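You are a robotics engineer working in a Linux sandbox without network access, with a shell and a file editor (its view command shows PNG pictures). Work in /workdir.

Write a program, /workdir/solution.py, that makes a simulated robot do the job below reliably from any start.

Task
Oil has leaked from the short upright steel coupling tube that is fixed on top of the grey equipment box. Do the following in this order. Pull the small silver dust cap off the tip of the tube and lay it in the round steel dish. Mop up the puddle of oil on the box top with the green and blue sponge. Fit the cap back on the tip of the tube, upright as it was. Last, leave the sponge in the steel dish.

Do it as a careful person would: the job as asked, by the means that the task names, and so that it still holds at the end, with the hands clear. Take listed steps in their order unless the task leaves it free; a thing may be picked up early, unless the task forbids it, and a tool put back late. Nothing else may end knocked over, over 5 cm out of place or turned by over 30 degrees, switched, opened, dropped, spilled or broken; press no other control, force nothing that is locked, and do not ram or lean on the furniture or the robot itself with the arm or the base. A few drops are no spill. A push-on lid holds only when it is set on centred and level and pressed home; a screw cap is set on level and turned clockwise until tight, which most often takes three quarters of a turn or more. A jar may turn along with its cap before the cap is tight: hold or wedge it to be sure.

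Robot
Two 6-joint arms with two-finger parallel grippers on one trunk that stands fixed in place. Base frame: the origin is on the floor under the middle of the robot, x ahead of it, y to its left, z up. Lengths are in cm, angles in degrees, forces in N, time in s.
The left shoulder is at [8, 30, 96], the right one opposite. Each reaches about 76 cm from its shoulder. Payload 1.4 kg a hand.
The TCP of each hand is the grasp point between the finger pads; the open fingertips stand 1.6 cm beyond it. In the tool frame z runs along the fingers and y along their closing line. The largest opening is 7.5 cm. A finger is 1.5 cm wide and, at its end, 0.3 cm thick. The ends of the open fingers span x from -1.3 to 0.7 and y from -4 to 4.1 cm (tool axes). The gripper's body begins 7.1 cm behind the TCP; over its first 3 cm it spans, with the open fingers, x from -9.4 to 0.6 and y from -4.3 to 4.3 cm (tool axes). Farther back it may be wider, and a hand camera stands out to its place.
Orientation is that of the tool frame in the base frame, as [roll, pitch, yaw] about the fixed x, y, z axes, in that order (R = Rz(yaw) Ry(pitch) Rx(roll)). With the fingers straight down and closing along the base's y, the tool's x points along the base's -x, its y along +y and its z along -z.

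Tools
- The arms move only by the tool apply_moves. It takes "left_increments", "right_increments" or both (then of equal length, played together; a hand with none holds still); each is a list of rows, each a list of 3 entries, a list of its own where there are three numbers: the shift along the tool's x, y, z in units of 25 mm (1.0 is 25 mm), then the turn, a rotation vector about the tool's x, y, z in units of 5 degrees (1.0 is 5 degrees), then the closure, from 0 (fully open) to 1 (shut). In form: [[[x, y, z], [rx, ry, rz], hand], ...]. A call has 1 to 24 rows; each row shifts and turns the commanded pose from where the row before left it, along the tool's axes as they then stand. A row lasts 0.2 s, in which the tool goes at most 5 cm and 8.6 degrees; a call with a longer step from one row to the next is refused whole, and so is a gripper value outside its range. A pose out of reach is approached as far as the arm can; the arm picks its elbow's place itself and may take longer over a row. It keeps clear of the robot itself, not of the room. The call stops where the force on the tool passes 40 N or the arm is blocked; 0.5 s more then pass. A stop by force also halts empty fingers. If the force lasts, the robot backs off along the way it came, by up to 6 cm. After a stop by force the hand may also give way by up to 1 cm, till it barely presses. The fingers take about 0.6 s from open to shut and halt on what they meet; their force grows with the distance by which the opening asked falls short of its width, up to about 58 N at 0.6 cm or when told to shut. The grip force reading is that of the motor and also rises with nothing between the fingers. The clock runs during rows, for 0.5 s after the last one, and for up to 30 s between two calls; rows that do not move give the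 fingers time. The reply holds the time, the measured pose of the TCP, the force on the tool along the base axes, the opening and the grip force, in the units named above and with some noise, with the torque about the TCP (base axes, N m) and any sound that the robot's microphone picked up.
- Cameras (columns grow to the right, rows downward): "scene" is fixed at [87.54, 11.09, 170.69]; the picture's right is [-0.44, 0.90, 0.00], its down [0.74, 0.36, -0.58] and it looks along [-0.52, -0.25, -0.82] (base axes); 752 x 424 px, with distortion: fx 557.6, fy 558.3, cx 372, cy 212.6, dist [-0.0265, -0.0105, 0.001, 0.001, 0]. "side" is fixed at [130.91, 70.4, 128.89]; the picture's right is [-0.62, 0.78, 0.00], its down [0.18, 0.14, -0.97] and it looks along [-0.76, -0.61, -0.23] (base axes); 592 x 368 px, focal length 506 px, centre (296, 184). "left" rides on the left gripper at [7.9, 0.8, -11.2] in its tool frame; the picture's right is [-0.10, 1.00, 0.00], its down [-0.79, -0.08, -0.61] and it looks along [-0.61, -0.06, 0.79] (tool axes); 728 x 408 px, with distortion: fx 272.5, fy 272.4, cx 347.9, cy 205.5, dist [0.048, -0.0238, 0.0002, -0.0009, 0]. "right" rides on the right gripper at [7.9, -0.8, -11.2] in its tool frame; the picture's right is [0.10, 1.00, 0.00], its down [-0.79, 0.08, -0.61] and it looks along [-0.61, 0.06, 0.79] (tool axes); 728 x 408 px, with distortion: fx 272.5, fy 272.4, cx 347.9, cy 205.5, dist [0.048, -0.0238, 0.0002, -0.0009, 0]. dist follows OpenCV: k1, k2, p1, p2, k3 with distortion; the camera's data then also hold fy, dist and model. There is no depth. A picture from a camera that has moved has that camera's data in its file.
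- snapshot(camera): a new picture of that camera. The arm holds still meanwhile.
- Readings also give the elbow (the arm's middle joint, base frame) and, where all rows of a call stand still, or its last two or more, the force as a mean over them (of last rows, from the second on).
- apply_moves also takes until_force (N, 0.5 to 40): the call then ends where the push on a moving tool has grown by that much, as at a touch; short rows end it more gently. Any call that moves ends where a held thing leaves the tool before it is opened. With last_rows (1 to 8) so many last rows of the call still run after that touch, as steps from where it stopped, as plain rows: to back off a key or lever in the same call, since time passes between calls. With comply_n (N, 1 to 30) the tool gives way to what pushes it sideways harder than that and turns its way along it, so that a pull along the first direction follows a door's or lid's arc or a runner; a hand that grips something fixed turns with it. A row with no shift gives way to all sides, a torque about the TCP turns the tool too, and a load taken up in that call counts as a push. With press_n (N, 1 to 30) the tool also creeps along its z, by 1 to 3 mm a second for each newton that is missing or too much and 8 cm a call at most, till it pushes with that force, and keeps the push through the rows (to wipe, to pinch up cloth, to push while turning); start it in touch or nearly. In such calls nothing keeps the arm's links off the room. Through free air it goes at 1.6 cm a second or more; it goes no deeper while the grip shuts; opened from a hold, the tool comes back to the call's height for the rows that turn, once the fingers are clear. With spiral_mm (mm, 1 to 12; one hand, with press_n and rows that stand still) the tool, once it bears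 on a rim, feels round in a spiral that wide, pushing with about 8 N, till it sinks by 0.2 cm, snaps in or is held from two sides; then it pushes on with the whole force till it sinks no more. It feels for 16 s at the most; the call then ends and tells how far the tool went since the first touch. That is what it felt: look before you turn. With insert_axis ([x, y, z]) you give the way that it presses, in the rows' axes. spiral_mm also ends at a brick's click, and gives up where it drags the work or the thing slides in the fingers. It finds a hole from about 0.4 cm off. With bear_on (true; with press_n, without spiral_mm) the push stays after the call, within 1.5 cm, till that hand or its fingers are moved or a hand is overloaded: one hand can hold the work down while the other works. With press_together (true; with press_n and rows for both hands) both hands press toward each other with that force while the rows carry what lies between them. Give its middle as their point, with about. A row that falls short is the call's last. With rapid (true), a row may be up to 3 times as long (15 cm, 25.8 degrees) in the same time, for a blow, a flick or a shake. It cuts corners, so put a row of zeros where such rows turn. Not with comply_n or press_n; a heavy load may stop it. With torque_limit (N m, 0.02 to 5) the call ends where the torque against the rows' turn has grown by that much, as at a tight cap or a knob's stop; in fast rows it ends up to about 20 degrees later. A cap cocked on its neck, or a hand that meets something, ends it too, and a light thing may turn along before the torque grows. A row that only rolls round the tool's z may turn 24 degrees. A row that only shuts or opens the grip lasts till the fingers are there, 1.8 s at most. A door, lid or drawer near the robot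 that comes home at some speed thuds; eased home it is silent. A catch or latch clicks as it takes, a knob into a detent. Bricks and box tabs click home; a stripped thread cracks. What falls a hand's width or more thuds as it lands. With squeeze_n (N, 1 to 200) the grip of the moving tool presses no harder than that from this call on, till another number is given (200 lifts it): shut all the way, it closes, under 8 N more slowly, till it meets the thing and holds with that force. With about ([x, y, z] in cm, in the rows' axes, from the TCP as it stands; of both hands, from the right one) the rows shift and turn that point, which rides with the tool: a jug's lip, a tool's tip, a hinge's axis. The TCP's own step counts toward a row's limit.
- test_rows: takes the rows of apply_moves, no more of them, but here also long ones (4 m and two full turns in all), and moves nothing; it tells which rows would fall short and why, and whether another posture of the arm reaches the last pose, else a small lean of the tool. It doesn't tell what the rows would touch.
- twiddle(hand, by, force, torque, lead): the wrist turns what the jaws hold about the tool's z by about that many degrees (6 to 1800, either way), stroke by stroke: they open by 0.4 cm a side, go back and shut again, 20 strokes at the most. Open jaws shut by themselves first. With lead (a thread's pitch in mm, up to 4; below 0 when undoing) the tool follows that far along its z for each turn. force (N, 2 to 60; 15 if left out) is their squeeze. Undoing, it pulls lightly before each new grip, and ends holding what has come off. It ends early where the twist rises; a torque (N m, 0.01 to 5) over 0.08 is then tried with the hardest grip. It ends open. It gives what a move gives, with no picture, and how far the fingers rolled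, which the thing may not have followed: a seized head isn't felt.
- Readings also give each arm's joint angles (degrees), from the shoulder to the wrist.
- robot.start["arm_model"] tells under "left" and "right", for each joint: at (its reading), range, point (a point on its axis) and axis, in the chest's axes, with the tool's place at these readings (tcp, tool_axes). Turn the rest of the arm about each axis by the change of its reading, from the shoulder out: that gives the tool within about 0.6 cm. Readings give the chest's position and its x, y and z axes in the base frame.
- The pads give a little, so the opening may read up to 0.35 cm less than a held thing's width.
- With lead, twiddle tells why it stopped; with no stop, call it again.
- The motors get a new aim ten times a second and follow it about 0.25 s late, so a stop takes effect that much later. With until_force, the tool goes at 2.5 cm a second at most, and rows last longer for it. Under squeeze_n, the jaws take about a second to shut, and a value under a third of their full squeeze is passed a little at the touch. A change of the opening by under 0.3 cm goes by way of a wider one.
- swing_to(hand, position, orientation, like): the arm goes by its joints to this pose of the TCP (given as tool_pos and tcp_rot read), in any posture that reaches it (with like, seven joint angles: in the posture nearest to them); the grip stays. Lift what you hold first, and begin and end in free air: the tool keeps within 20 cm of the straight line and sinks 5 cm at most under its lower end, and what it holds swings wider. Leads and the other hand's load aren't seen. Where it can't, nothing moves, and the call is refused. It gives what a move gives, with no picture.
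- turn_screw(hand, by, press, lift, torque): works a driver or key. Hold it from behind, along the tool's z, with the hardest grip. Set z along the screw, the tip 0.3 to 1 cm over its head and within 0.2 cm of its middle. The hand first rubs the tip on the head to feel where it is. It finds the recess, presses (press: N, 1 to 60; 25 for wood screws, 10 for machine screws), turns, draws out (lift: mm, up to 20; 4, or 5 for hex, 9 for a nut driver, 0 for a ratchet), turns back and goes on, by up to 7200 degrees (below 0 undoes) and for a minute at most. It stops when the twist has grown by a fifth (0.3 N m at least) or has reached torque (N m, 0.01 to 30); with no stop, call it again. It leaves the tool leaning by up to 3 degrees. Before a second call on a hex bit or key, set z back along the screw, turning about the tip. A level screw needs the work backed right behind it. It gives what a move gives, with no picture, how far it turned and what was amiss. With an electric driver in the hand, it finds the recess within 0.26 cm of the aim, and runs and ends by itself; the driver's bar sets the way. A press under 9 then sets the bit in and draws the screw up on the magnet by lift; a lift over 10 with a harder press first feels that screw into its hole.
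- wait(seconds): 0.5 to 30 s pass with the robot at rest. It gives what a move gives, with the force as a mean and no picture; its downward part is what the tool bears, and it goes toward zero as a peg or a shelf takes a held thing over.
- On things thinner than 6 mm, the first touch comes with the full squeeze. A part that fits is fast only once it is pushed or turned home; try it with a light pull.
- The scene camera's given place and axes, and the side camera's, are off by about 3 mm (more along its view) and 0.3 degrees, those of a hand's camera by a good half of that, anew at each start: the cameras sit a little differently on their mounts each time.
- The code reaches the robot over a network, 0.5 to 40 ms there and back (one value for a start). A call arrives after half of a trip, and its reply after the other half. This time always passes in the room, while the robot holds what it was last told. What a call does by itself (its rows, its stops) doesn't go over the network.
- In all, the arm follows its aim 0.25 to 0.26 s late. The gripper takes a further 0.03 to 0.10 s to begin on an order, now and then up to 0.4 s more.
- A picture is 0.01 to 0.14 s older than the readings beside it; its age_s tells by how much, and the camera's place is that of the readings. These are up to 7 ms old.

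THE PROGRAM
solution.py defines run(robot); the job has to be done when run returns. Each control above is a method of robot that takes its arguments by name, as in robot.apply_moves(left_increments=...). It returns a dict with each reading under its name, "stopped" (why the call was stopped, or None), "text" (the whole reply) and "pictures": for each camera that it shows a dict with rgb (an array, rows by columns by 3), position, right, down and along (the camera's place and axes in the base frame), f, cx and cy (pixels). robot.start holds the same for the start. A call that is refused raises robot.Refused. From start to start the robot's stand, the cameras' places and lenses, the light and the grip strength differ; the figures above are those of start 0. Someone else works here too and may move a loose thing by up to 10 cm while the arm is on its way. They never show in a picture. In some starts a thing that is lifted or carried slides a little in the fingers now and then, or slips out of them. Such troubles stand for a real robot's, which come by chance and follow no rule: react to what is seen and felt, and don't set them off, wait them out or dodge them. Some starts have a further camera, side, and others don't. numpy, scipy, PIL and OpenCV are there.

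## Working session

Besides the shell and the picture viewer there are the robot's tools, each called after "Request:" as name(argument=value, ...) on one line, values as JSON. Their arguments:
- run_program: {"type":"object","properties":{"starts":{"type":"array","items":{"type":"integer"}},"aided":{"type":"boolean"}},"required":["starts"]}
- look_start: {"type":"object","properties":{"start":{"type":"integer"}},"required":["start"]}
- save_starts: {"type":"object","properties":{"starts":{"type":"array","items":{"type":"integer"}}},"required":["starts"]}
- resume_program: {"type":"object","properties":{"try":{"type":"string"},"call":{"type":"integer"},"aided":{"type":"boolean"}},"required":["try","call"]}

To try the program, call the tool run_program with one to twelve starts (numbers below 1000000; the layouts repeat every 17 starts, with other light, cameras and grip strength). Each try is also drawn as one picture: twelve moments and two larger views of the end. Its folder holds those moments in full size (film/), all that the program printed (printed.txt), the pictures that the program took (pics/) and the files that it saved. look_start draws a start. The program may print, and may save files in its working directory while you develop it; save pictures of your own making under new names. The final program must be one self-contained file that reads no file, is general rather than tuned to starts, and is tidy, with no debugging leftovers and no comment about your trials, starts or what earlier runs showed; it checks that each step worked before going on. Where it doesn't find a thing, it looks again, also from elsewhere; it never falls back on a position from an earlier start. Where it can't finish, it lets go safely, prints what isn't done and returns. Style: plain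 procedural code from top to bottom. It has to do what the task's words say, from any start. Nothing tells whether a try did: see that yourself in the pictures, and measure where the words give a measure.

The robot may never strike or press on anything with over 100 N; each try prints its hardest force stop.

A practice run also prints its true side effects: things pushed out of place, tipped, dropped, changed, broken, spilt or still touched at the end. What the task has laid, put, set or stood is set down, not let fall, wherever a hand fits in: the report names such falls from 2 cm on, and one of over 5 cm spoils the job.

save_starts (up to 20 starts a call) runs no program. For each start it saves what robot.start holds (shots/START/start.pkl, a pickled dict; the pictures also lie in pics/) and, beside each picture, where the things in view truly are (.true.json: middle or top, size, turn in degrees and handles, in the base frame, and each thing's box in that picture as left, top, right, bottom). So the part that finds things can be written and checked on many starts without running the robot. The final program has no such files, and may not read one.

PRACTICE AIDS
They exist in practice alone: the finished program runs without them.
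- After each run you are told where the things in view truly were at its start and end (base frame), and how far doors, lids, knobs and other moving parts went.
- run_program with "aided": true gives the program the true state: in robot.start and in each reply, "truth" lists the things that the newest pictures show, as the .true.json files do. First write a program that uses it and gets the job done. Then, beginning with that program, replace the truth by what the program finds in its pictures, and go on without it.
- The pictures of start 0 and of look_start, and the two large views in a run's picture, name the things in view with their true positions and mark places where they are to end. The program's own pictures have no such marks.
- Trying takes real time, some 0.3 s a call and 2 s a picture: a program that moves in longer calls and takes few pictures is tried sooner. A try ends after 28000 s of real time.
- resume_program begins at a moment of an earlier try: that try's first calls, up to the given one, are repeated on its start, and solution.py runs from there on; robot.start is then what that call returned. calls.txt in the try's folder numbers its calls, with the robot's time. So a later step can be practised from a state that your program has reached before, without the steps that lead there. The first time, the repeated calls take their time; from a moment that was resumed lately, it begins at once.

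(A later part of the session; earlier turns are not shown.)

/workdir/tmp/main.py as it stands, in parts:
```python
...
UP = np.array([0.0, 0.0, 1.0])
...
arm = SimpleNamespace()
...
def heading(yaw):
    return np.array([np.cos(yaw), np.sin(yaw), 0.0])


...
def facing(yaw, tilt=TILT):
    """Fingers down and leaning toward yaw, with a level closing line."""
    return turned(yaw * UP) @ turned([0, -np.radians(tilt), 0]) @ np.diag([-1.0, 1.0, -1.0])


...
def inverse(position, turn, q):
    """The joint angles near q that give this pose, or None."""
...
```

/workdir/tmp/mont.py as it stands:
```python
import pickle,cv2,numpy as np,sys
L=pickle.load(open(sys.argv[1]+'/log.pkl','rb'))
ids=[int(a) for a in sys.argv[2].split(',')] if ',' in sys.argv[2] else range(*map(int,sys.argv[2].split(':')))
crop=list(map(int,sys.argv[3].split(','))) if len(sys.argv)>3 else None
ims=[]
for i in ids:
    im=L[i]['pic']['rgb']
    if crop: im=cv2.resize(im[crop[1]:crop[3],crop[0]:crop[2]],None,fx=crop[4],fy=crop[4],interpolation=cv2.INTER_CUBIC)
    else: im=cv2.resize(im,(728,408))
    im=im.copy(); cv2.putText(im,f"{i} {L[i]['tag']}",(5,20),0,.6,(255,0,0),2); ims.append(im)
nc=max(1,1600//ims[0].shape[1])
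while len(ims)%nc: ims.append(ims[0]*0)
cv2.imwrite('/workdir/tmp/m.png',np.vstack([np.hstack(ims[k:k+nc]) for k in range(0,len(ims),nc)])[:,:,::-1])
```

Request:
run_program(starts=[32,33,34,35,36,37,38,39,40,41,42,43], aided=true)

```text
start 32: the program ran to its end; ended at 240 s after 140 calls; force stops 0; side effects: none; picture: runs/014_start32/film.png
truly, at the start (base frame, cm): coupling dust cap middle [55.0, -21.5, 90.9], turned 0.0 degrees; parts dish top [43.4, 10.0, 88.0], turned 0.0 degrees; sponge middle [42.4, -5.0, 88.2]; pendant power switch middle [31.1, 15.0, 79.5], turned to 90.0 degrees (shut 0.0, open 90.0); round locating nest middle [38.0, 36.0, 90.7], turned 0.0 degrees; steel parts dish middle [43.4, 10.0, 88.7], turned 0.0 degrees; antenna middle [55.3, -26.7, 70.0], turned to 0.0 degrees (shut 0.0, open 180.0); sealed kit pack middle [54.3, 35.5, 87.9], turned 0.0 degrees; sealed kit pack middle [54.5, 35.5, 90.6], turned 1.0 degrees; cordless control pendant middle [30.8, 6.0, 67.5], turned -90.0 degrees; pendant stop button middle [31.1, -3.0, 80.3], slid to 0.0 (shut 0.0, open 0.5); emergency stop button middle [68.7, -27.7, 74.9], slid to 0.0 (shut 0.0, open 0.6); blue reset button middle [68.8, -25.6, 68.7], slid to -0.0 (shut 0.0, open 0.3); oblong locating nest middle [71.9, 36.5, 90.7], turned 1.0 degrees
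truly, at the end (base frame, cm): coupling dust cap middle [55.0, -21.5, 90.9], turned 0.0 degrees; parts dish top [43.4, 10.0, 88.0], turned 0.0 degrees; sponge middle [43.7, 10.2, 89.6]; steel parts dish middle [43.4, 10.0, 88.7], turned 0.0 degrees; round locating nest middle [38.0, 36.0, 90.7], turned 0.0 degrees; pendant stop button middle [31.1, -3.0, 80.3], slid to 0.0 (shut 0.0, open 0.5); pendant power switch middle [31.1, 15.0, 79.5], turned to 90.0 degrees (shut 0.0, open 90.0); sealed kit pack middle [54.5, 35.5, 90.6], turned 1.0 degrees; sealed kit pack middle [54.3, 35.5, 87.9], turned 0.0 degrees; cordless control pendant middle [30.8, 6.0, 67.5], turned -90.0 degrees; oblong locating nest middle [71.9, 36.5, 90.7], turned 1.0 degrees
truly, parts that move: pendant power switch turns from 0 (shut) to 90 (open) degrees: 90 at the start, 90 to 90 on the way, 90 at the end; antenna turns from 0 (shut) to 180 (open) degrees: 0 at the start, 0 to 0 on the way, 0 at the end; pendant stop button slides from 0 (shut) to 5 (open) mm: 0 at the start, 0 to 0 on the way, 0 at the end; emergency stop button slides from 0 (shut) to 6 (open) mm: 0 at the start, 0 to 0 on the way, 0 at the end; blue reset button slides from 0 (shut) to 3 (open) mm: -0 at the start, -0 to -0 on the way, -0 at the end; equipment box isolator turns from 0 (shut) to 90 (open) degrees: 90 at the start, 90 to 90 on the way, 90 at the end
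calls 140 t 240.0 cpu 7 sounds [(25, 'pop'), (110, 'snap')] stops []

start 33: the program ran to its end; ended at 227 s after 131 calls; force stops 0; side effects: none; picture: runs/014_start33/film.png
truly, at the start (base frame, cm): coupling dust cap middle [55.0, -21.5, 90.9], turned 0.0 degrees; parts dish top [43.4, 10.0, 88.0], turned 0.0 degrees; sponge middle [42.4, -5.0, 88.2]; pendant power switch middle [31.1, 15.0, 79.5], turned to 90.0 degrees (shut 0.0, open 90.0); round locating nest middle [38.0, 36.0, 90.7], turned 0.0 degrees; steel parts dish middle [43.4, 10.0, 88.7], turned 0.0 degrees; antenna middle [55.3, -26.7, 70.0], turned to 0.0 degrees (shut 0.0, open 180.0); sealed kit pack middle [54.3, 35.5, 87.9], turned 0.0 degrees; sealed kit pack middle [54.5, 35.5, 90.6], turned 1.0 degrees; cordless control pendant middle [30.8, 6.0, 67.5], turned -90.0 degrees; pendant stop button middle [31.1, -3.0, 80.3], slid to 0.0 (shut 0.0, open 0.5); emergency stop button middle [68.7, -27.7, 74.9], slid to 0.0 (shut 0.0, open 0.6); blue reset button middle [68.8, -25.6, 68.7], slid to -0.0 (shut 0.0, open 0.3); oblong locating nest middle [71.9, 36.5, 90.7], turned 1.0 degrees
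truly, at the end (base frame, cm): coupling dust cap middle [55.0, -21.5, 90.9], turned -3.0 degrees; parts dish top [43.4, 10.0, 88.0], turned 0.0 degrees; sponge middle [43.6, 10.4, 89.6]; steel parts dish middle [43.4, 10.0, 88.7], turned 0.0 degrees; round locating nest middle [38.0, 36.0, 90.7], turned 0.0 degrees; pendant stop button middle [31.1, -3.0, 80.3], slid to 0.0 (shut 0.0, open 0.5); pendant power switch middle [31.1, 15.0, 79.5], turned to 90.0 degrees (shut 0.0, open 90.0); sealed kit pack middle [54.5, 35.5, 90.6], turned 1.0 degrees; sealed kit pack middle [54.3, 35.5, 87.9], turned 0.0 degrees; cordless control pendant middle [30.8, 6.0, 67.5], turned -90.0 degrees; oblong locating nest middle [71.9, 36.5, 90.7], turned 1.0 degrees
truly, parts that move: pendant power switch turns from 0 (shut) to 90 (open) degrees: 90 at the start, 90 to 90 on the way, 90 at the end; antenna turns from 0 (shut) to 180 (open) degrees: 0 at the start, 0 to 0 on the way, 0 at the end; pendant stop button slides from 0 (shut) to 5 (open) mm: 0 at the start, 0 to 0 on the way, 0 at the end; emergency stop button slides from 0 (shut) to 6 (open) mm: 0 at the start, 0 to 0 on the way, 0 at the end; blue reset button slides from 0 (shut) to 3 (open) mm: -0 at the start, -0 to -0 on the way, -0 at the end
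calls 131 t 227.1 cpu 6 sounds [(23, 'pop'), (104, 'snap')] stops []

start 34: the program ran to its end; ended at 346 s after 241 calls; force stops 0; side effects: none; picture: runs/014_start34/film.png
truly, at the start (base frame, cm): coupling dust cap middle [60.0, -26.5, 90.9], turned 0.0 degrees; parts dish top [48.4, 5.0, 88.0], turned 0.0 degrees; sponge middle [47.4, -10.0, 88.2]; round locating nest middle [43.0, 31.0, 90.7], turned 0.0 degrees; pendant power switch middle [36.1, 10.0, 79.5], turned to 90.0 degrees (shut 0.0, open 90.0); pendant stop button middle [36.1, -8.0, 80.3], slid to 0.0 (shut 0.0, open 0.5); antenna middle [60.3, -31.7, 70.0], turned to 0.0 degrees (shut 0.0, open 180.0); sealed kit pack middle [59.3, 30.5, 87.9], turned 0.0 degrees; sealed kit pack middle [59.5, 30.5, 90.6], turned 1.0 degrees; steel parts dish middle [48.4, 5.0, 88.7], turned 0.0 degrees; cordless control pendant middle [35.8, 1.0, 67.5], turned -90.0 degrees; blue reset button middle [73.8, -30.6, 68.7], slid to -0.0 (shut 0.0, open 0.3)
truly, at the end (base frame, cm): coupling dust cap middle [60.0, -26.5, 90.9], turned 3.0 degrees; parts dish top [48.4, 5.0, 88.0], turned 0.0 degrees; sponge middle [48.7, 5.3, 89.6]; steel parts dish middle [48.4, 5.0, 88.7], turned 0.0 degrees; round locating nest middle [43.0, 31.0, 90.7], turned 0.0 degrees; pendant stop button middle [36.1, -8.0, 80.3], slid to 0.0 (shut 0.0, open 0.5); pendant power switch middle [36.1, 10.0, 79.5], turned to 90.0 degrees (shut 0.0, open 90.0); cordless control pendant middle [35.8, 1.0, 67.5], turned -90.0 degrees; sealed kit pack middle [59.5, 30.5, 90.6], turned 1.0 degrees; sealed kit pack middle [59.3, 30.5, 87.9], turned 0.0 degrees
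truly, parts that move: pendant power switch turns from 0 (shut) to 90 (open) degrees: 90 at the start, 90 to 90 on the way, 90 at the end; pendant stop button slides from 0 (shut) to 5 (open) mm: 0 at the start, 0 to 0 on the way, 0 at the end; antenna turns from 0 (shut) to 180 (open) degrees: 0 at the start, 0 to 0 on the way, 0 at the end; blue reset button slides from 0 (shut) to 3 (open) mm: -0 at the start, -0 to -0 on the way, -0 at the end; emergency stop button slides from 0 (shut) to 6 (open) mm: 0 at the start, 0 to 0 on the way, 0 at the end
calls 241 t 345.7 cpu 12 sounds [(28, 'pop'), (215, 'snap')] stops []

start 35: the program ran to its end; ended at 278 s after 181 calls; force stops 0; side effects: none; picture: runs/014_start35/film.png
truly, at the start (base frame, cm): coupling dust cap middle [55.0, -26.5, 90.9], turned 0.0 degrees; parts dish top [43.4, 5.0, 88.0], turned 0.0 degrees; sponge middle [42.4, -10.0, 88.2]; antenna middle [55.3, -31.7, 70.0], turned to 0.0 degrees (shut 0.0, open 180.0); round locating nest middle [38.0, 31.0, 90.7], turned 0.0 degrees; pendant stop button middle [31.1, -8.0, 80.3], slid to 0.0 (shut 0.0, open 0.5); emergency stop button middle [68.7, -32.7, 74.9], slid to 0.0 (shut 0.0, open 0.6); steel parts dish middle [43.4, 5.0, 88.7], turned 0.0 degrees; blue reset button middle [68.8, -30.6, 68.7], slid to -0.0 (shut 0.0, open 0.3); sealed kit pack middle [54.5, 30.5, 90.6], turned 1.0 degrees; sealed kit pack middle [54.3, 30.5, 87.9], turned 0.0 degrees; cordless control pendant middle [30.8, 1.0, 67.5], turned -90.0 degrees; pendant power switch middle [31.1, 10.0, 79.5], turned to 90.0 degrees (shut 0.0, open 90.0); equipment box isolator middle [78.3, -18.5, 69.0], turned to 90.0 degrees (shut 0.0,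 open 90.0)
truly, at the end (base frame, cm): coupling dust cap middle [55.0, -26.5, 90.9], turned 3.0 degrees; parts dish top [43.4, 5.0, 88.0], turned 0.0 degrees; sponge middle [43.8, 5.2, 89.6]; steel parts dish middle [43.4, 5.0, 88.7], turned 0.0 degrees; pendant stop button middle [31.1, -8.0, 80.3], slid to 0.0 (shut 0.0, open 0.5); pendant power switch middle [31.1, 10.0, 79.5], turned to 90.0 degrees (shut 0.0, open 90.0); round locating nest middle [38.0, 31.0, 90.7], turned 0.0 degrees; cordless control pendant middle [30.8, 1.0, 67.5], turned -90.0 degrees; sealed kit pack middle [54.5, 30.5, 90.6], turned 1.0 degrees; sealed kit pack middle [54.3, 30.5, 87.9], turned 0.0 degrees
truly, parts that move: antenna turns from 0 (shut) to 180 (open) degrees: 0 at the start, 0 to 0 on the way, 0 at the end; pendant stop button slides from 0 (shut) to 5 (open) mm: 0 at the start, 0 to 0 on the way, 0 at the end; emergency stop button slides from 0 (shut) to 6 (open) mm: 0 at the start, 0 to 0 on the way, 0 at the end; blue reset button slides from 0 (shut) to 3 (open) mm: -0 at the start, -0 to -0 on the way, -0 at the end; pendant power switch turns from 0 (shut) to 90 (open) degrees: 90 at the start, 90 to 90 on the way, 90 at the end; equipment box isolator turns from 0 (shut) to 90 (open) degrees: 90 at the start, 90 to 90 on the way, 90 at the end
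calls 181 t 277.5 cpu 9 sounds [(21, 'pop'), (150, 'snap')] stops []

start 36: the program ran to its end; ended at 243 s after 140 calls; force stops 0; side effects: none; picture: runs/014_start36/film.png
truly, at the start (base frame, cm): coupling dust cap middle [55.0, -21.5, 90.9], turned 0.0 degrees; parts dish top [43.4, 10.0, 88.0], turned 0.0 degrees; sponge middle [42.4, -5.0, 88.2]; pendant power switch middle [31.1, 15.0, 79.5], turned to 90.0 degrees (shut 0.0, open 90.0); round locating nest middle [38.0, 36.0, 90.7], turned 0.0 degrees; steel parts dish middle [43.4, 10.0, 88.7], turned 0.0 degrees; antenna middle [55.3, -26.7, 70.0], turned to 0.0 degrees (shut 0.0, open 180.0); sealed kit pack middle [54.3, 35.5, 87.9], turned 0.0 degrees; sealed kit pack middle [54.5, 35.5, 90.6], turned 1.0 degrees; cordless control pendant middle [30.8, 6.0, 67.5], turned -90.0 degrees; pendant stop button middle [31.1, -3.0, 80.3], slid to 0.0 (shut 0.0, open 0.5); emergency stop button middle [68.7, -27.7, 74.9], slid to 0.0 (shut 0.0, open 0.6); blue reset button middle [68.8, -25.6, 68.7], slid to -0.0 (shut 0.0, open 0.3); oblong locating nest middle [71.9, 36.5, 90.7], turned 1.0 degrees
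truly, at the end (base frame, cm): coupling dust cap middle [55.0, -21.5, 90.9], turned 1.0 degrees; parts dish top [43.4, 10.0, 88.0], turned 0.0 degrees; sponge middle [43.4, 10.3, 89.6]; steel parts dish middle [43.4, 10.0, 88.7], turned 0.0 degrees; round locating nest middle [38.0, 36.0, 90.7], turned 0.0 degrees; pendant stop button middle [31.1, -3.0, 80.3], slid to 0.0 (shut 0.0, open 0.5); pendant power switch middle [31.1, 15.0, 79.5], turned to 90.0 degrees (shut 0.0, open 90.0); sealed kit pack middle [54.5, 35.5, 90.6], turned 1.0 degrees; sealed kit pack middle [54.3, 35.5, 87.9], turned 0.0 degrees; cordless control pendant middle [30.8, 6.0, 67.5], turned -90.0 degrees; oblong locating nest middle [71.9, 36.5, 90.7], turned 1.0 degrees
truly, parts that move: pendant power switch turns from 0 (shut) to 90 (open) degrees: 90 at the start, 90 to 90 on the way, 90 at the end; antenna turns from 0 (shut) to 180 (open) degrees: 0 at the start, 0 to 0 on the way, 0 at the end; pendant stop button slides from 0 (shut) to 5 (open) mm: 0 at the start, 0 to 0 on the way, 0 at the end; emergency stop button slides from 0 (shut) to 6 (open) mm: 0 at the start, 0 to 0 on the way, 0 at the end; blue reset button slides from 0 (shut) to 3 (open) mm: -0 at the start, -0 to -0 on the way, -0 at the end
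calls 140 t 242.8 cpu 7 sounds [(23, 'pop'), (111, 'snap')] stops []

start 37: the program ran to its end; ended at 249 s after 154 calls; force stops 0; side effects: none; picture: runs/014_start37/film.png
truly, at the start (base frame, cm): coupling dust cap middle [60.0, -26.5, 90.9], turned 0.0 degrees; parts dish top [48.4, 5.0, 88.0], turned 0.0 degrees; sponge middle [47.4, -10.0, 88.2]; round locating nest middle [43.0, 31.0, 90.7], turned 0.0 degrees; pendant power switch middle [36.1, 10.0, 79.5], turned to 90.0 degrees (shut 0.0, open 90.0); pendant stop button middle [36.1, -8.0, 80.3], slid to 0.0 (shut 0.0, open 0.5); antenna middle [60.3, -31.7, 70.0], turned to 0.0 degrees (shut 0.0, open 180.0); sealed kit pack middle [59.3, 30.5, 87.9], turned 0.0 degrees; sealed kit pack middle [59.5, 30.5, 90.6], turned 1.0 degrees; steel parts dish middle [48.4, 5.0, 88.7], turned 0.0 degrees; cordless control pendant middle [35.8, 1.0, 67.5], turned -90.0 degrees; blue reset button middle [73.8, -30.6, 68.7], slid to -0.0 (shut 0.0, open 0.3)
truly, at the end (base frame, cm): coupling dust cap middle [60.0, -26.5, 90.9], turned 0.0 degrees; parts dish top [48.4, 5.0, 88.0], turned 0.0 degrees; sponge middle [48.6, 5.2, 89.6]; steel parts dish middle [48.4, 5.0, 88.7], turned 0.0 degrees; round locating nest middle [43.0, 31.0, 90.7], turned 0.0 degrees; pendant stop button middle [36.1, -8.0, 80.3], slid to 0.0 (shut 0.0, open 0.5); pendant power switch middle [36.1, 10.0, 79.5], turned to 90.0 degrees (shut 0.0, open 90.0); cordless control pendant middle [35.8, 1.0, 67.5], turned -90.0 degrees; sealed kit pack middle [59.5, 30.5, 90.6], turned 1.0 degrees; sealed kit pack middle [59.3, 30.5, 87.9], turned 0.0 degrees
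truly, parts that move: pendant power switch turns from 0 (shut) to 90 (open) degrees: 90 at the start, 90 to 90 on the way, 90 at the end; pendant stop button slides from 0 (shut) to 5 (open) mm: 0 at the start, 0 to 0 on the way, 0 at the end; antenna turns from 0 (shut) to 180 (open) degrees: 0 at the start, 0 to 0 on the way, 0 at the end; blue reset button slides from 0 (shut) to 3 (open) mm: -0 at the start, -0 to -0 on the way, -0 at the end; emergency stop button slides from 0 (shut) to 6 (open) mm: 0 at the start, 0 to 0 on the way, 0 at the end
calls 154 t 249.1 cpu 8 sounds [(24, 'pop'), (124, 'snap')] stops []

start 38: the program ran to its end; ended at 222 s after 135 calls; force stops 0; side effects: none; picture: runs/014_start38/film.png
truly, at the start (base frame, cm): coupling dust cap middle [55.0, -26.5, 90.9], turned 0.0 degrees; parts dish top [43.4, 5.0, 88.0], turned 0.0 degrees; sponge middle [42.4, -10.0, 88.2]; antenna middle [55.3, -31.7, 70.0], turned to 0.0 degrees (shut 0.0, open 180.0); round locating nest middle [38.0, 31.0, 90.7], turned 0.0 degrees; pendant stop button middle [31.1, -8.0, 80.3], slid to 0.0 (shut 0.0, open 0.5); emergency stop button middle [68.7, -32.7, 74.9], slid to 0.0 (shut 0.0, open 0.6); blue reset button middle [68.8, -30.6, 68.7], slid to -0.0 (shut 0.0, open 0.3); steel parts dish middle [43.4, 5.0, 88.7], turned 0.0 degrees; sealed kit pack middle [54.5, 30.5, 90.6], turned 1.0 degrees; sealed kit pack middle [54.3, 30.5, 87.9], turned 0.0 degrees; cordless control pendant middle [30.8, 1.0, 67.5], turned -90.0 degrees; pendant power switch middle [31.1, 10.0, 79.5], turned to 90.0 degrees (shut 0.0, open 90.0); equipment box isolator middle [78.3, -18.5, 69.0], turned to 90.0 degrees (shut 0.0, open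 90.0)
truly, at the end (base frame, cm): coupling dust cap middle [55.0, -26.5, 90.9], turned 0.0 degrees; parts dish top [43.4, 5.0, 88.0], turned 0.0 degrees; sponge middle [43.7, 5.6, 89.6]; steel parts dish middle [43.4, 5.0, 88.7], turned 0.0 degrees; pendant stop button middle [31.1, -8.0, 80.3], slid to 0.0 (shut 0.0, open 0.5); pendant power switch middle [31.1, 10.0, 79.5], turned to 90.0 degrees (shut 0.0, open 90.0); round locating nest middle [38.0, 31.0, 90.7], turned 0.0 degrees; cordless control pendant middle [30.8, 1.0, 67.5], turned -90.0 degrees; sealed kit pack middle [54.5, 30.5, 90.6], turned 1.0 degrees; sealed kit pack middle [54.3, 30.5, 87.9], turned 0.0 degrees
truly, parts that move: antenna turns from 0 (shut) to 180 (open) degrees: 0 at the start, 0 to 0 on the way, 0 at the end; pendant stop button slides from 0 (shut) to 5 (open) mm: 0 at the start, 0 to 0 on the way, 0 at the end; emergency stop button slides from 0 (shut) to 6 (open) mm: 0 at the start, 0 to 0 on the way, 0 at the end; blue reset button slides from 0 (shut) to 3 (open) mm: -0 at the start, -0 to -0 on the way, -0 at the end; pendant power switch turns from 0 (shut) to 90 (open) degrees: 90 at the start, 90 to 90 on the way, 90 at the end; equipment box isolator turns from 0 (shut) to 90 (open) degrees: 90 at the start, 90 to 90 on the way, 90 at the end
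calls 135 t 222.2 cpu 7 sounds [(22, 'pop'), (106, 'snap')] stops []

start 39: the program ran to its end; ended at 235 s after 134 calls; force stops 0; side effects: none; picture: runs/014_start39/film.png
truly, at the start (base frame, cm): coupling dust cap middle [55.0, -21.5, 90.9], turned 0.0 degrees; parts dish top [43.4, 10.0, 88.0], turned 0.0 degrees; sponge middle [42.4, -5.0, 88.2]; pendant power switch middle [31.1, 15.0, 79.5], turned to 90.0 degrees (shut 0.0, open 90.0); round locating nest middle [38.0, 36.0, 90.7], turned 0.0 degrees; steel parts dish middle [43.4, 10.0, 88.7], turned 0.0 degrees; antenna middle [55.3, -26.7, 70.0], turned to 0.0 degrees (shut 0.0, open 180.0); sealed kit pack middle [54.3, 35.5, 87.9], turned 0.0 degrees; sealed kit pack middle [54.5, 35.5, 90.6], turned 1.0 degrees; cordless control pendant middle [30.8, 6.0, 67.5], turned -90.0 degrees; pendant stop button middle [31.1, -3.0, 80.3], slid to 0.0 (shut 0.0, open 0.5); emergency stop button middle [68.7, -27.7, 74.9], slid to 0.0 (shut 0.0, open 0.6); blue reset button middle [68.8, -25.6, 68.7], slid to -0.0 (shut 0.0, open 0.3); oblong locating nest middle [71.9, 36.5, 90.7], turned 1.0 degrees
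truly, at the end (base frame, cm): coupling dust cap middle [55.0, -21.5, 90.9], turned 1.0 degrees; parts dish top [43.4, 10.0, 88.0], turned 0.0 degrees; sponge middle [43.5, 10.3, 89.6]; steel parts dish middle [43.4, 10.0, 88.7], turned 0.0 degrees; round locating nest middle [38.0, 36.0, 90.7], turned 0.0 degrees; pendant stop button middle [31.1, -3.0, 80.3], slid to 0.0 (shut 0.0, open 0.5); pendant power switch middle [31.1, 15.0, 79.5], turned to 90.0 degrees (shut 0.0, open 90.0); sealed kit pack middle [54.5, 35.5, 90.6], turned 1.0 degrees; sealed kit pack middle [54.3, 35.5, 87.9], turned 0.0 degrees; cordless control pendant middle [30.8, 6.0, 67.5], turned -90.0 degrees; oblong locating nest middle [71.9, 36.5, 90.7], turned 1.0 degrees
truly, parts that move: pendant power switch turns from 0 (shut) to 90 (open) degrees: 90 at the start, 90 to 90 on the way, 90 at the end; antenna turns from 0 (shut) to 180 (open) degrees: 0 at the start, 0 to 0 on the way, 0 at the end; pendant stop button slides from 0 (shut) to 5 (open) mm: 0 at the start, 0 to 0 on the way, 0 at the end; emergency stop button slides from 0 (shut) to 6 (open) mm: 0 at the start, 0 to 0 on the way, 0 at the end; blue reset button slides from 0 (shut) to 3 (open) mm: -0 at the start, -0 to -0 on the way, -0 at the end
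calls 134 t 235.1 cpu 7 sounds [(25, 'pop'), (108, 'snap')] stops []

start 40: the program ran to its end; ended at 239 s after 146 calls; force stops 0; side effects: none; picture: runs/014_start40/film.png
truly, at the start (base frame, cm): coupling dust cap middle [60.0, -26.5, 90.9], turned 0.0 degrees; parts dish top [48.4, 5.0, 88.0], turned 0.0 degrees; sponge middle [47.4, -10.0, 88.2]; round locating nest middle [43.0, 31.0, 90.7], turned 0.0 degrees; pendant power switch middle [36.1, 10.0, 79.5], turned to 90.0 degrees (shut 0.0, open 90.0); pendant stop button middle [36.1, -8.0, 80.3], slid to 0.0 (shut 0.0, open 0.5); antenna middle [60.3, -31.7, 70.0], turned to 0.0 degrees (shut 0.0, open 180.0); sealed kit pack middle [59.3, 30.5, 87.9], turned 0.0 degrees; sealed kit pack middle [59.5, 30.5, 90.6], turned 1.0 degrees; steel parts dish middle [48.4, 5.0, 88.7], turned 0.0 degrees; emergency stop button middle [73.7, -32.7, 74.9], slid to 0.0 (shut 0.0, open 0.6); cordless control pendant middle [35.8, 1.0, 67.5], turned -90.0 degrees; blue reset button middle [73.8, -30.6, 68.7], slid to -0.0 (shut 0.0, open 0.3)
truly, at the end (base frame, cm): coupling dust cap middle [60.0, -26.5, 90.9], turned 0.0 degrees; parts dish top [48.4, 5.0, 88.0], turned 0.0 degrees; sponge middle [48.8, 5.1, 89.6]; steel parts dish middle [48.4, 5.0, 88.7], turned 0.0 degrees; pendant stop button middle [36.1, -8.0, 80.3], slid to 0.0 (shut 0.0, open 0.5); round locating nest middle [43.0, 31.0, 90.7], turned 0.0 degrees; pendant power switch middle [36.1, 10.0, 79.5], turned to 90.0 degrees (shut 0.0, open 90.0); cordless control pendant middle [35.8, 1.0, 67.5], turned -90.0 degrees; sealed kit pack middle [59.5, 30.5, 90.6], turned 1.0 degrees; sealed kit pack middle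 [59.3, 30.5, 87.9], turned 0.0 degrees
truly, parts that move: pendant power switch turns from 0 (shut) to 90 (open) degrees: 90 at the start, 90 to 90 on the way, 90 at the end; pendant stop button slides from 0 (shut) to 5 (open) mm: 0 at the start, 0 to 0 on the way, 0 at the end; antenna turns from 0 (shut) to 180 (open) degrees: 0 at the start, 0 to 0 on the way, 0 at the end; emergency stop button slides from 0 (shut) to 6 (open) mm: 0 at the start, 0 to 0 on the way, 0 at the end; blue reset button slides from 0 (shut) to 3 (open) mm: -0 at the start, -0 to -0 on the way, -0 at the end; equipment box isolator turns from 0 (shut) to 90 (open) degrees: 90 at the start, 90 to 90 on the way, 90 at the end
calls 146 t 239.1 cpu 8 sounds [(21, 'pop'), (119, 'snap')] stops []

start 41: the program ran to its end; ended at 224 s after 131 calls; force stops 0; side effects: none; picture: runs/014_start41/film.png
truly, at the start (base frame, cm): coupling dust cap middle [55.0, -26.5, 90.9], turned 0.0 degrees; parts dish top [43.4, 5.0, 88.0], turned 0.0 degrees; sponge middle [42.4, -10.0, 88.2]; round locating nest middle [38.0, 31.0, 90.7], turned 0.0 degrees; sealed kit pack middle [54.3, 30.5, 87.9], turned 0.0 degrees; sealed kit pack middle [54.5, 30.5, 90.6], turned 1.0 degrees; antenna middle [55.3, -31.7, 70.0], turned to 0.0 degrees (shut 0.0, open 180.0); pendant stop button middle [31.1, -8.0, 80.3], slid to 0.0 (shut 0.0, open 0.5); emergency stop button middle [68.7, -32.7, 74.9], slid to 0.0 (shut 0.0, open 0.6); pendant power switch middle [31.1, 10.0, 79.5], turned to 90.0 degrees (shut 0.0, open 90.0); steel parts dish middle [43.4, 5.0, 88.7], turned 0.0 degrees; blue reset button middle [68.8, -30.6, 68.7], slid to -0.0 (shut 0.0, open 0.3); oblong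 locating nest middle [71.9, 31.5, 90.7], turned 1.0 degrees; cordless control pendant middle [30.8, 1.0, 67.5], turned -90.0 degrees
truly, at the end (base frame, cm): coupling dust cap middle [55.0, -26.5, 90.9], turned 2.0 degrees; parts dish top [43.4, 5.0, 88.0], turned 0.0 degrees; sponge middle [43.9, 5.2, 89.6]; steel parts dish middle [43.4, 5.0, 88.7], turned 0.0 degrees; round locating nest middle [38.0, 31.0, 90.7], turned 0.0 degrees; pendant stop button middle [31.1, -8.0, 80.3], slid to 0.0 (shut 0.0, open 0.5); pendant power switch middle [31.1, 10.0, 79.5], turned to 90.0 degrees (shut 0.0, open 90.0); sealed kit pack middle [54.5, 30.5, 90.6], turned 1.0 degrees; sealed kit pack middle [54.3, 30.5, 87.9], turned 0.0 degrees; cordless control pendant middle [30.8, 1.0, 67.5], turned -90.0 degrees; oblong locating nest middle [71.9, 31.5, 90.7], turned 1.0 degrees
truly, parts that move: antenna turns from 0 (shut) to 180 (open) degrees: 0 at the start, 0 to 0 on the way, 0 at the end; pendant stop button slides from 0 (shut) to 5 (open) mm: 0 at the start, 0 to 0 on the way, 0 at the end; emergency stop button slides from 0 (shut) to 6 (open) mm: 0 at the start, 0 to 0 on the way, 0 at the end; pendant power switch turns from 0 (shut) to 90 (open) degrees: 90 at the start, 90 to 90 on the way, 90 at the end; blue reset button slides from 0 (shut) to 3 (open) mm: -0 at the start, -0 to -0 on the way, -0 at the end
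calls 131 t 224.3 cpu 7 sounds [(22, 'pop'), (104, 'snap')] stops []

start 42: the program ran to its end; ended at 242 s after 136 calls; force stops 0; side effects: none; picture: runs/014_start42/film.png
truly, at the start (base frame, cm): coupling dust cap middle [55.0, -21.5, 90.9], turned 0.0 degrees; parts dish top [43.4, 10.0, 88.0], turned 0.0 degrees; sponge middle [42.4, -5.0, 88.2]; pendant power switch middle [31.1, 15.0, 79.5], turned to 90.0 degrees (shut 0.0, open 90.0); round locating nest middle [38.0, 36.0, 90.7], turned 0.0 degrees; steel parts dish middle [43.4, 10.0, 88.7], turned 0.0 degrees; antenna middle [55.3, -26.7, 70.0], turned to 0.0 degrees (shut 0.0, open 180.0); sealed kit pack middle [54.3, 35.5, 87.9], turned 0.0 degrees; sealed kit pack middle [54.5, 35.5, 90.6], turned 1.0 degrees; cordless control pendant middle [30.8, 6.0, 67.5], turned -90.0 degrees; pendant stop button middle [31.1, -3.0, 80.3], slid to 0.0 (shut 0.0, open 0.5); emergency stop button middle [68.7, -27.7, 74.9], slid to 0.0 (shut 0.0, open 0.6); blue reset button middle [68.8, -25.6, 68.7], slid to -0.0 (shut 0.0, open 0.3); oblong locating nest middle [71.9, 36.5, 90.7], turned 1.0 degrees
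truly, at the end (base frame, cm): coupling dust cap middle [55.0, -21.5, 90.9], turned 5.0 degrees; parts dish top [43.4, 10.0, 88.0], turned 0.0 degrees; sponge middle [43.8, 10.6, 89.6]; steel parts dish middle [43.4, 10.0, 88.7], turned 0.0 degrees; round locating nest middle [38.0, 36.0, 90.7], turned 0.0 degrees; pendant stop button middle [31.1, -3.0, 80.3], slid to 0.0 (shut 0.0, open 0.5); pendant power switch middle [31.1, 15.0, 79.5], turned to 90.0 degrees (shut 0.0, open 90.0); sealed kit pack middle [54.5, 35.5, 90.6], turned 1.0 degrees; sealed kit pack middle [54.3, 35.5, 87.9], turned 0.0 degrees; cordless control pendant middle [30.8, 6.0, 67.5], turned -90.0 degrees; oblong locating nest middle [71.9, 36.5, 90.7], turned 1.0 degrees
truly, parts that move: pendant power switch turns from 0 (shut) to 90 (open) degrees: 90 at the start, 90 to 90 on the way, 90 at the end; antenna turns from 0 (shut) to 180 (open) degrees: 0 at the start, 0 to 0 on the way, 0 at the end; pendant stop button slides from 0 (shut) to 5 (open) mm: 0 at the start, 0 to 0 on the way, 0 at the end; emergency stop button slides from 0 (shut) to 6 (open) mm: 0 at the start, 0 to 0 on the way, 0 at the end; blue reset button slides from 0 (shut) to 3 (open) mm: -0 at the start, -0 to -0 on the way, -0 at the end
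calls 136 t 242.2 cpu 8 sounds [(22, 'pop'), (108, 'snap')] stops []

start 43: the program ran to its end; ended at 275 s after 192 calls; force stops 0; side effects: none; picture: runs/014_start43/film.png
truly, at the start (base frame, cm): coupling dust cap middle [60.0, -26.5, 90.9], turned 0.0 degrees; parts dish top [48.4, 5.0, 88.0], turned 0.0 degrees; sponge middle [47.4, -10.0, 88.2]; round locating nest middle [43.0, 31.0, 90.7], turned 0.0 degrees; pendant power switch middle [36.1, 10.0, 79.5], turned to 90.0 degrees (shut 0.0, open 90.0); pendant stop button middle [36.1, -8.0, 80.3], slid to 0.0 (shut 0.0, open 0.5); antenna middle [60.3, -31.7, 70.0], turned to 0.0 degrees (shut 0.0, open 180.0); sealed kit pack middle [59.3, 30.5, 87.9], turned 0.0 degrees; sealed kit pack middle [59.5, 30.5, 90.6], turned 1.0 degrees; steel parts dish middle [48.4, 5.0, 88.7], turned 0.0 degrees; cordless control pendant middle [35.8, 1.0, 67.5], turned -90.0 degrees; emergency stop button middle [73.7, -32.7, 74.9], slid to 0.0 (shut 0.0, open 0.6)
truly, at the end (base frame, cm): coupling dust cap middle [60.0, -26.5, 90.9], turned 2.0 degrees; parts dish top [48.4, 5.0, 88.0], turned 0.0 degrees; sponge middle [48.7, 5.6, 89.6]; steel parts dish middle [48.4, 5.0, 88.7], turned 0.0 degrees; round locating nest middle [43.0, 31.0, 90.7], turned 0.0 degrees; pendant stop button middle [36.1, -8.0, 80.3], slid to 0.0 (shut 0.0, open 0.5); pendant power switch middle [36.1, 10.0, 79.5], turned to 90.0 degrees (shut 0.0, open 90.0); cordless control pendant middle [35.8, 1.0, 67.5], turned -90.0 degrees; sealed kit pack middle [59.5, 30.5, 90.6], turned 1.0 degrees; sealed kit pack middle [59.3, 30.5, 87.9], turned 0.0 degrees
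truly, parts that move: pendant power switch turns from 0 (shut) to 90 (open) degrees: 90 at the start, 90 to 90 on the way, 90 at the end; pendant stop button slides from 0 (shut) to 5 (open) mm: 0 at the start, 0 to 0 on the way, 0 at the end; antenna turns from 0 (shut) to 180 (open) degrees: 0 at the start, 0 to 0 on the way, 0 at the end; emergency stop button slides from 0 (shut) to 6 (open) mm: 0 at the start, 0 to 0 on the way, 0 at the end
calls 192 t 274.9 cpu 8 sounds [(28, 'pop'), (162, 'snap')] stops []
```

```bash
cd /workdir && python tmp/tries.py runs/014* | cut -c1-360
```

```text
014_start32 [-0.4 -0.1  1.5]>[-0.1  0.   0.1]/1 snap@ 12 pop@ -6 findcap 1 wipes 1 oil ['4182', 0] min DISH0.41 COLL0.53 HELD0.45 CAP0.49
014_start33 [-0.3 -0.1  1.6]>[-0.1  0.   0.4]/1 snap@ 12 pop@ -4 findcap 1 wipes 1 oil ['3843', 0] min DISH0.40 COLL0.59 HELD0.48 CAP0.37 #82 cap[43.3  9.8 88.8]>[40.2  9.7 88.8]/0
014_start34 [-0.4  0.1  1.4]>[0.  0.1 1.2]/1 ; [-0.4  0.   1.6]>[-0.1  0.   0.7]/1 ; [0.5 0.1 1.2]>[0.8 0.1 1.2]/1 ; [-0.6 -0.1  1.6]>[-0.1 -0.1  1.2]/2 ; [-0.6 -0.1  1.8]>[-0.3  0.   1.2]/3 ; [-0.2  0.   1.5]>[0.  0.  0.1]/1 snap@ 12 pop@ -6 findcap 2 wipes 1 oil ['3816', 0] min DISH0.39 COLL0.58 HELD0.34 CAP0.35 #28 cap[ 60.  -26.5  90.9]>[ 61.2 -26.4  93.
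014_start35 [-0.3  0.   1.9]>[-0.1  0.   0.2]/2 snap@ 12 pop@ -6 findcap 2 wipes 1 oil ['3942', 0] min DISH0.35 COLL0.51 HELD0.40 CAP0.30
014_start36 [-0.3 -0.1  1.4]>[-0.1  0.   0.2]/1 snap@ 12 pop@ -6 findcap 1 wipes 1 oil ['3878', 0] min DISH0.36 COLL0.58 HELD0.48 CAP0.46
014_start37 [-0.4 -0.1  1.5]>[-0.1 -0.1  1.2]/1 ; [-0.3  0.   1.8]>[0.  0.  0.1]/1 snap@ 12 pop@ -6 findcap 2 wipes 1 oil ['3761', 0] min DISH0.34 COLL0.53 HELD0.35 CAP0.25 #89 cap[48.8  5.2 88.8]>[47.9  8.1 88.8]/0
014_start38 [-0.4 -0.1  1.6]>[-0.1  0.   0.2]/1 snap@ 9 pop@ -2 findcap 1 wipes 1 oil ['4052', 0] min DISH0.38 COLL0.50 HELD0.36 CAP0.41
014_start39 [-0.5 -0.1  1.7]>[-0.1  0.   0.5]/1 snap@ 12 pop@ -4 findcap 1 wipes 1 oil ['3973', 0] min DISH0.43 COLL0.59 HELD0.46 CAP0.43
014_start40 [-0.2  0.   1.4]>[0.  0.  0.1]/2 snap@ 9 pop@ -6 findcap 2 wipes 1 oil ['3886', 0] min DISH0.38 COLL0.52 HELD0.47 CAP0.23 #85 cap[48.7  4.9 88.8]>[47.4  7.7 88.8]/0
014_start41 [-0.2  0.   1.5]>[0.  0.  0.1]/1 snap@ 12 pop@ -6 findcap 1 wipes 1 oil ['3938', 0] min DISH0.31 COLL0.53 HELD0.52 CAP0.35
014_start42 [-0.3 -0.1  1.5]>[-0.1  0.   0.3]/1 snap@ 15 pop@ -6 findcap 1 wipes 1 oil ['3432', 0] min DISH0.35 COLL0.54 HELD0.43 CAP0.40
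014_start43 [-0.4 -0.1  1.8]>[-0.1 -0.1  1.2]/1 ; [-0.4  0.   1.7]>[0.  0.1 1.2]/0 ; [-0.3  0.   1.6]>[-0.1  0.   0.6]/1 ; [0.1 0.  1.2]>[0.  0.  0.1]/2 snap@ 9 pop@ -8 findcap 1 wipes 1 oil ['3678', 0] min DISH0.34 COLL0.52 HELD0.38 CAP0.31 #90 cap[48.4  5.  88.8]>[45.5  4.  88.8]/0
```

```bash
cd /workdir && for s in 34 43; do sed -n '/== set_cap_on_tube/,/== press_cap_home/p' runs/014_start$s/trace.txt | sed 's/sponge.*//' | grep -v "^    move\|shot" | grep -B3 -A3 "refine \['COLLAR" | sed 's/gap [0-9./]*//' | cut -c1-130 | head -34; echo; done; grep -c . runs/014_start35/trace.txt; grep "^==" runs/014_start35/trace.txt | tr '\n' ' '
```

```text
    nudge [-0.09 -0.03 -0.08]
      #124 t195.3 [59.49, -26.17, 93.94] [-176.8, 32.8, -174.2]   cap[60.0, -26.4, 92.1]/1 
    nudge [-0.   -0.   -1.69]
    refine ['COLLAR'] -> ([ 60.16 -26.23  87.05], 0.65)
      #126 t197.5 [59.3, -26.24, 95.24] [-176.8, 32.1, -174.2]   cap[59.8, -26.4, 93.3]/0 
    nudge [0.  0.  2.5]
      #127 t198.7 [59.29, -26.26, 95.5] [-176.5, 31.6, -174.4]   cap[59.8, -26.5, 93.6]/1 
--
    refine ['BARE_TUBE'] -> ([ 60.22 -26.18  87.11], 0.69)
      #138 t209.5 [59.4, -26.25, 93.56] [-176.3, 32.1, -174.2]   cap[59.9, -26.5, 91.6]/1 
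    nudge [-0.   -0.   -1.86]
    refine ['COLLAR'] -> ([ 60.22 -26.28  87.1 ], 0.58)
      #140 t211.7 [59.23, -26.28, 95.86] [-176.3, 31.8, -174.3]   cap[59.7, -26.5, 94.0]/0 
    nudge [0.  0.  2.5]
      #141 t212.9 [59.8, -26.31, 95.29] [-176.3, 31.6, -174.3]   cap[60.3, -26.4, 93.4]/0 
--
    refine ['BARE_TUBE'] -> ([ 60.25 -26.41  87.12], 0.67)
      #148 t219.3 [60.36, -26.32, 93.92] [-176.3, 33.4, -174.4]   cap[60.8, -26.4, 92.1]/1 
    nudge [-0.   -0.   -1.87]
    refine ['COLLAR'] -> ([ 60.21 -26.37  87.09], 0.67)
      #150 t221.5 [60.04, -26.24, 94.99] [-176.3, 32.4, -174.3]   cap[60.5, -26.4, 93.1]/3 
    nudge [0.  0.  2.5]
      #151 t222.6 [59.64, -26.52, 95.9] [-176.3, 32.4, -174.0]   cap[60.1, -26.5, 93.9]/3 
--
    refine ['BARE_TUBE'] -> ([ 60.23 -26.44  87.09], 0.65)
      #162 t233.6 [59.4, -26.51, 94.0] [-176.4, 32.5, -174.3]   cap[59.9, -26.6, 92.1]/2 
    nudge [-0.   -0.   -1.89]
    refine ['COLLAR'] -> ([ 60.2  -26.41  87.06], 0.65)
      #164 t235.8 [59.05, -26.55, 95.52] [-176.5, 31.2, -174.3]   cap[59.5, -26.6, 93.6]/4 
    nudge [0.  0.  2.5]
      #165 t236.9 [59.45, -26.56, 96.12] [-176.3, 32.4, -174.2]   cap[59.9, -26.6, 94.1]/3 
--
    refine ['BARE_TUBE'] -> ([ 60.23 -26.24  87.11], 0.68)
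      #181 t251.6 [59.31, -26.37, 94.04] [-176.3, 32.0, -174.0]   cap[59.7, -26.5, 92.1]/3 

    track ['BARE_TUBE'] -> ([ 60.25 -26.6   86.05], 0.62)
      #119 t185.1 [59.81, -26.73, 92.87] [-177.7, 28.6, -175.5]   cap[59.9, -26.6, 92.1]/1 
    nudge [-0.   -0.   -1.92]
    refine ['COLLAR'] -> ([ 60.18 -26.61  85.97], 0.59)
      #121 t187.3 [59.67, -26.75, 94.03] [-177.8, 27.8, -175.5]   cap[59.7, -26.6, 93.1]/1 
    nudge [0.  0.  2.5]
      #122 t188.4 [59.62, -26.56, 94.86] [-177.0, 27.2, -174.7]   cap[59.6, -26.7, 94.0]/0 
--
    refine ['BARE_TUBE'] -> ([ 60.27 -26.49  86.08], 0.61)
      #129 t195.8 [59.87, -26.43, 92.93] [-176.9, 27.2, -174.6]   cap[60.0, -26.4, 92.1]/0 
    nudge [-0.   -0.   -1.92]
    refine ['COLLAR'] -> ([ 60.19 -26.5   85.99], 0.60)
      #131 t198.0 [59.52, -26.53, 93.82] [-176.8, 26.0, -174.6]   cap[59.5, -26.5, 92.9]/1 
    nudge [0.  0.  2.5]
      #132 t199.1 [59.61, -26.56, 94.23] [-176.5, 26.3, -174.5]   cap[59.6, -26.6, 93.3]/1 
--
    refine ['BARE_TUBE'] -> ([ 60.29 -26.57  86.09], 0.60)
      #149 t214.4 [59.84, -26.53, 92.44] [-176.8, 26.6, -174.7]   cap[59.9, -26.5, 91.5]/1 
    nudge [-0.   -0.   -1.84]
    refine ['COLLAR'] -> ([ 60.22 -26.54  86.02], 0.53)
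      #151 t216.6 [59.78, -26.62, 94.13] [-176.6, 26.5, -174.7]   cap[59.8, -26.5, 93.2]/1 
    nudge [0.  0.  2.5]
      #152 t217.7 [60.5, -26.59, 94.61] [-176.6, 27.4, -174.5]   cap[60.4, -26.5, 93.7]/0 
--
    refine ['BARE_TUBE'] -> ([ 60.33 -26.59  86.12], 0.58)
      #158 t224.1 [60.02, -26.53, 91.93] [-176.8, 25.5, -174.7]   cap[60.0, -26.5, 91.0]/2 
    nudge [-0.   -0.   -1.83]
    refine ['COLLAR'] -> ([ 60.26 -26.55  86.05], 0.54)
== press_cap_home

374
== survey == lay_cap_in_dish == find_tube == pull_cap_off == grip_cap_on_tube == set_down_in_dish == find_tube == pick_cap_up == find_cap == find_dish == set_down_in_dish == mop_oil_up == find_oil == pick_sponge_up == wipe == rest_sponge == find_oil == fit_cap_back == pick_cap_up == find_cap == find_dish == set_cap_on_tube == press_cap_home == find_tube == leave_sponge_in_dish == pick_sponge_up == set_down_in_dish 
```

```bash
cd /workdir && sed -n '/== fit_cap_back/,/== set_cap_on_tube/p' runs/014_start35/trace.txt | sed 's/sponge.*//' | grep -v "^    move\|^    nudge\|#" | cut -c1-150
```

```text
== fit_cap_back
== pick_cap_up
== find_cap
== find_dish
    shot 26 right find_dish<find_cap<pick_cap_up<fit_cap_back
    search ['DISH'] -> ([43.55  5.2  86.87], 0.46)
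    search ['CAP'] -> ([42.7   4.3  88.27], 0.39)
    shot 27 right find_cap<pick_cap_up<fit_cap_back
    search ['CAP'] -> ([43.7   5.05 88.27], 0.47)
    shot 28 right pick_cap_up<fit_cap_back
    search ['CAP'] -> ([44.04  5.31 88.27], 0.31)
    shot 29 right pick_cap_up<fit_cap_back
    search ['CAP'] -> ([44.01  5.25 88.27], 0.44)
    grasp [] -> True
== set_cap_on_tube
```

```bash
cd /workdir && python tmp/mont.py runs/013_start21 0,1,7,9
```

```text
(no output)
```

View /workdir/tmp/m.png

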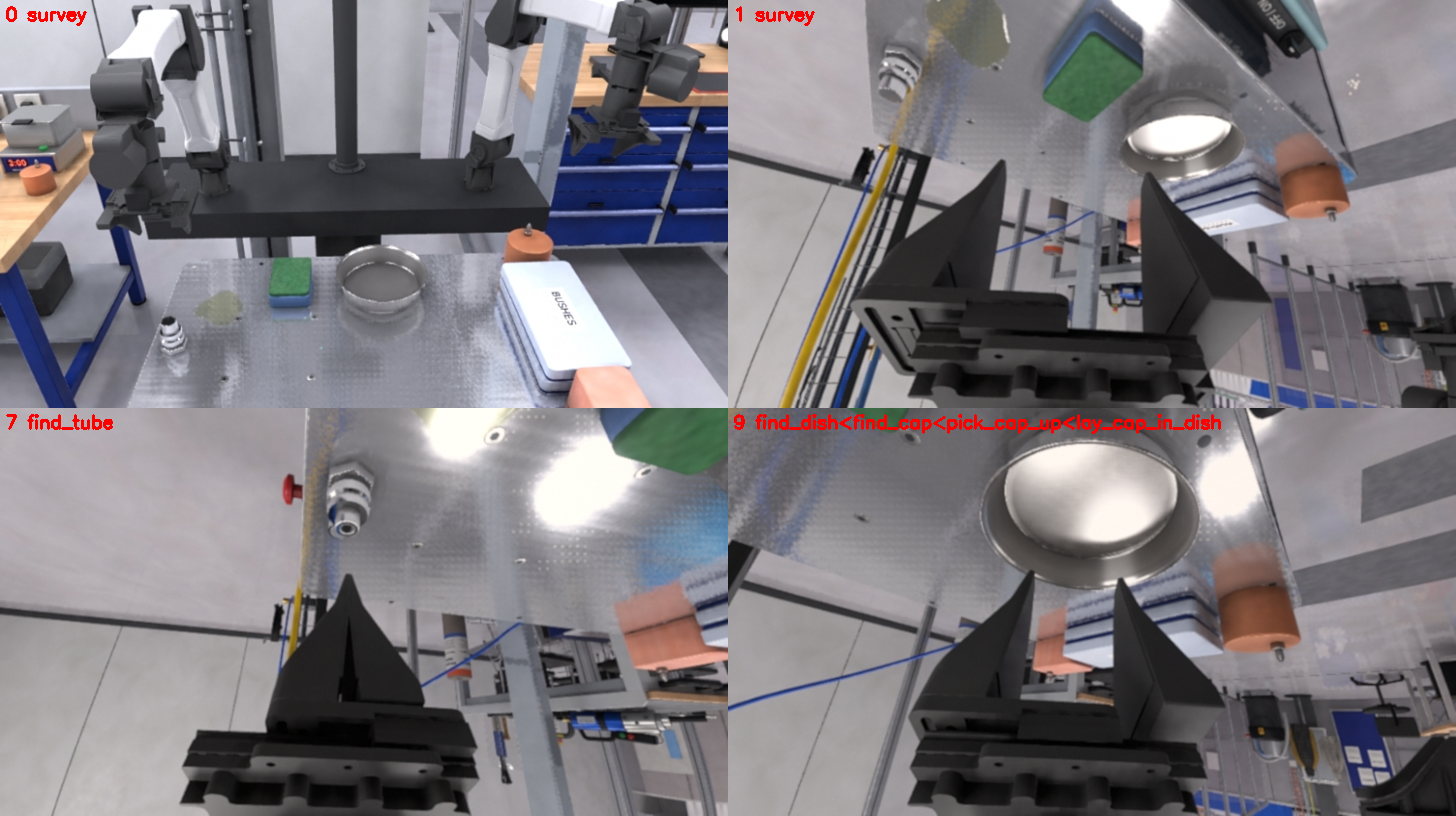

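```bash
cd /workdir/tmp && cat > v3.py <<'E'
from off import *
print(np.degrees(arm.range).T)
def ok(p,t):
    q=inverse(p,t,arm.home)
    return q is not None and (q>arm.range[:,0]+.05).all() and (q<arm.range[:,1]-.05).all()
for z in (88.8,95):
  print('z',z)
  for r in (32,36,39,42,46,50,55,60):
    p=arm.points[0]*[1,1,0]+r*heading(.2)+z*UP; out=[]
    for dy in (-110,-90,-70,-50,-30,0,45,90):
        T=[t for t in range(-50,61,5) if ok(p,facing(.2+np.radians(dy),t))]
        out.append(f'{dy}:{min(T)}..{max(T)}{"" if len(T)==(max(T)-min(T))//5+1 else "*"}' if T else f'{dy}:-')
    print(r,' '.join(o.ljust(13) for o in out))
E
python v3.py
```

```text
[[-148.  -88.    2.  -88.    2. -118.]
 [ 173.  118.  175.   88.  178.  118.]]
z 88.8
32 -110:-50..20  -90:-50..45   -70:-45..60   -50:-30..60   -30:-20..60   0:-20..60     45:-25..60    90:-50..45   
36 -110:-50..20  -90:-50..50   -70:-35..60   -50:-20..60   -30:-15..60   0:-15..60     45:-20..60    90:-50..50   
39 -110:-50..20  -90:-50..50   -70:-30..60   -50:-15..60   -30:-10..60   0:-10..60     45:-15..60    90:-50..50   
42 -110:-50..20  -90:-50..55   -70:-20..60   -50:-10..60   -30:-5..60    0:-5..60      45:-10..60    90:-50..55   
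46 -110:-50..20  -90:-40..45   -70:-10..60   -50:0..60     -30:0..60     0:5..60       45:0..60      90:-40..45   
50 -110:-50..5   -90:-         -70:10..60    -50:10..60    -30:10..60    0:10..60      45:10..60     90:-         
55 -110:-50..-25 -90:-         -70:45..60    -50:30..60    -30:25..60    0:25..60      45:25..60     90:-         
60 -110:-        -90:-         -70:-         -50:45..60    -30:35..60    0:35..60      45:45..60     90:-         
z 95
32 -110:-50..20  -90:-50..45   -70:-25..60   -50:-15..60   -30:-10..60   0:-10..60     45:-15..60    90:-50..45   
36 -110:-50..20  -90:-50..45   -70:-20..60   -50:-10..60   -30:-5..60    0:-5..60      45:-10..60    90:-50..45   
39 -110:-50..15  -90:-45..40   -70:-10..60   -50:-5..60    -30:0..60     0:0..60       45:-5..60     90:-45..40   
42 -110:-50..10  -90:-35..30   -70:-5..60    -50:0..60     -30:5..60     0:5..60       45:5..60      90:-35..30   
46 -110:-50..0   -90:-         -70:15..60    -50:10..60    -30:10..60    0:10..60      45:10..60     90:-         
50 -110:-50..-15 -90:-         -70:35..60    -50:20..60    -30:20..60    0:20..60      45:20..60     90:-         
55 -110:-50..-45 -90:-         -70:-         -50:35..60    -30:30..60    0:30..60      45:35..60     90:-         
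60 -110:-        -90:-         -70:-         -50:55..60    -30:45..60    0:40..60      45:50..60     90:-         
```

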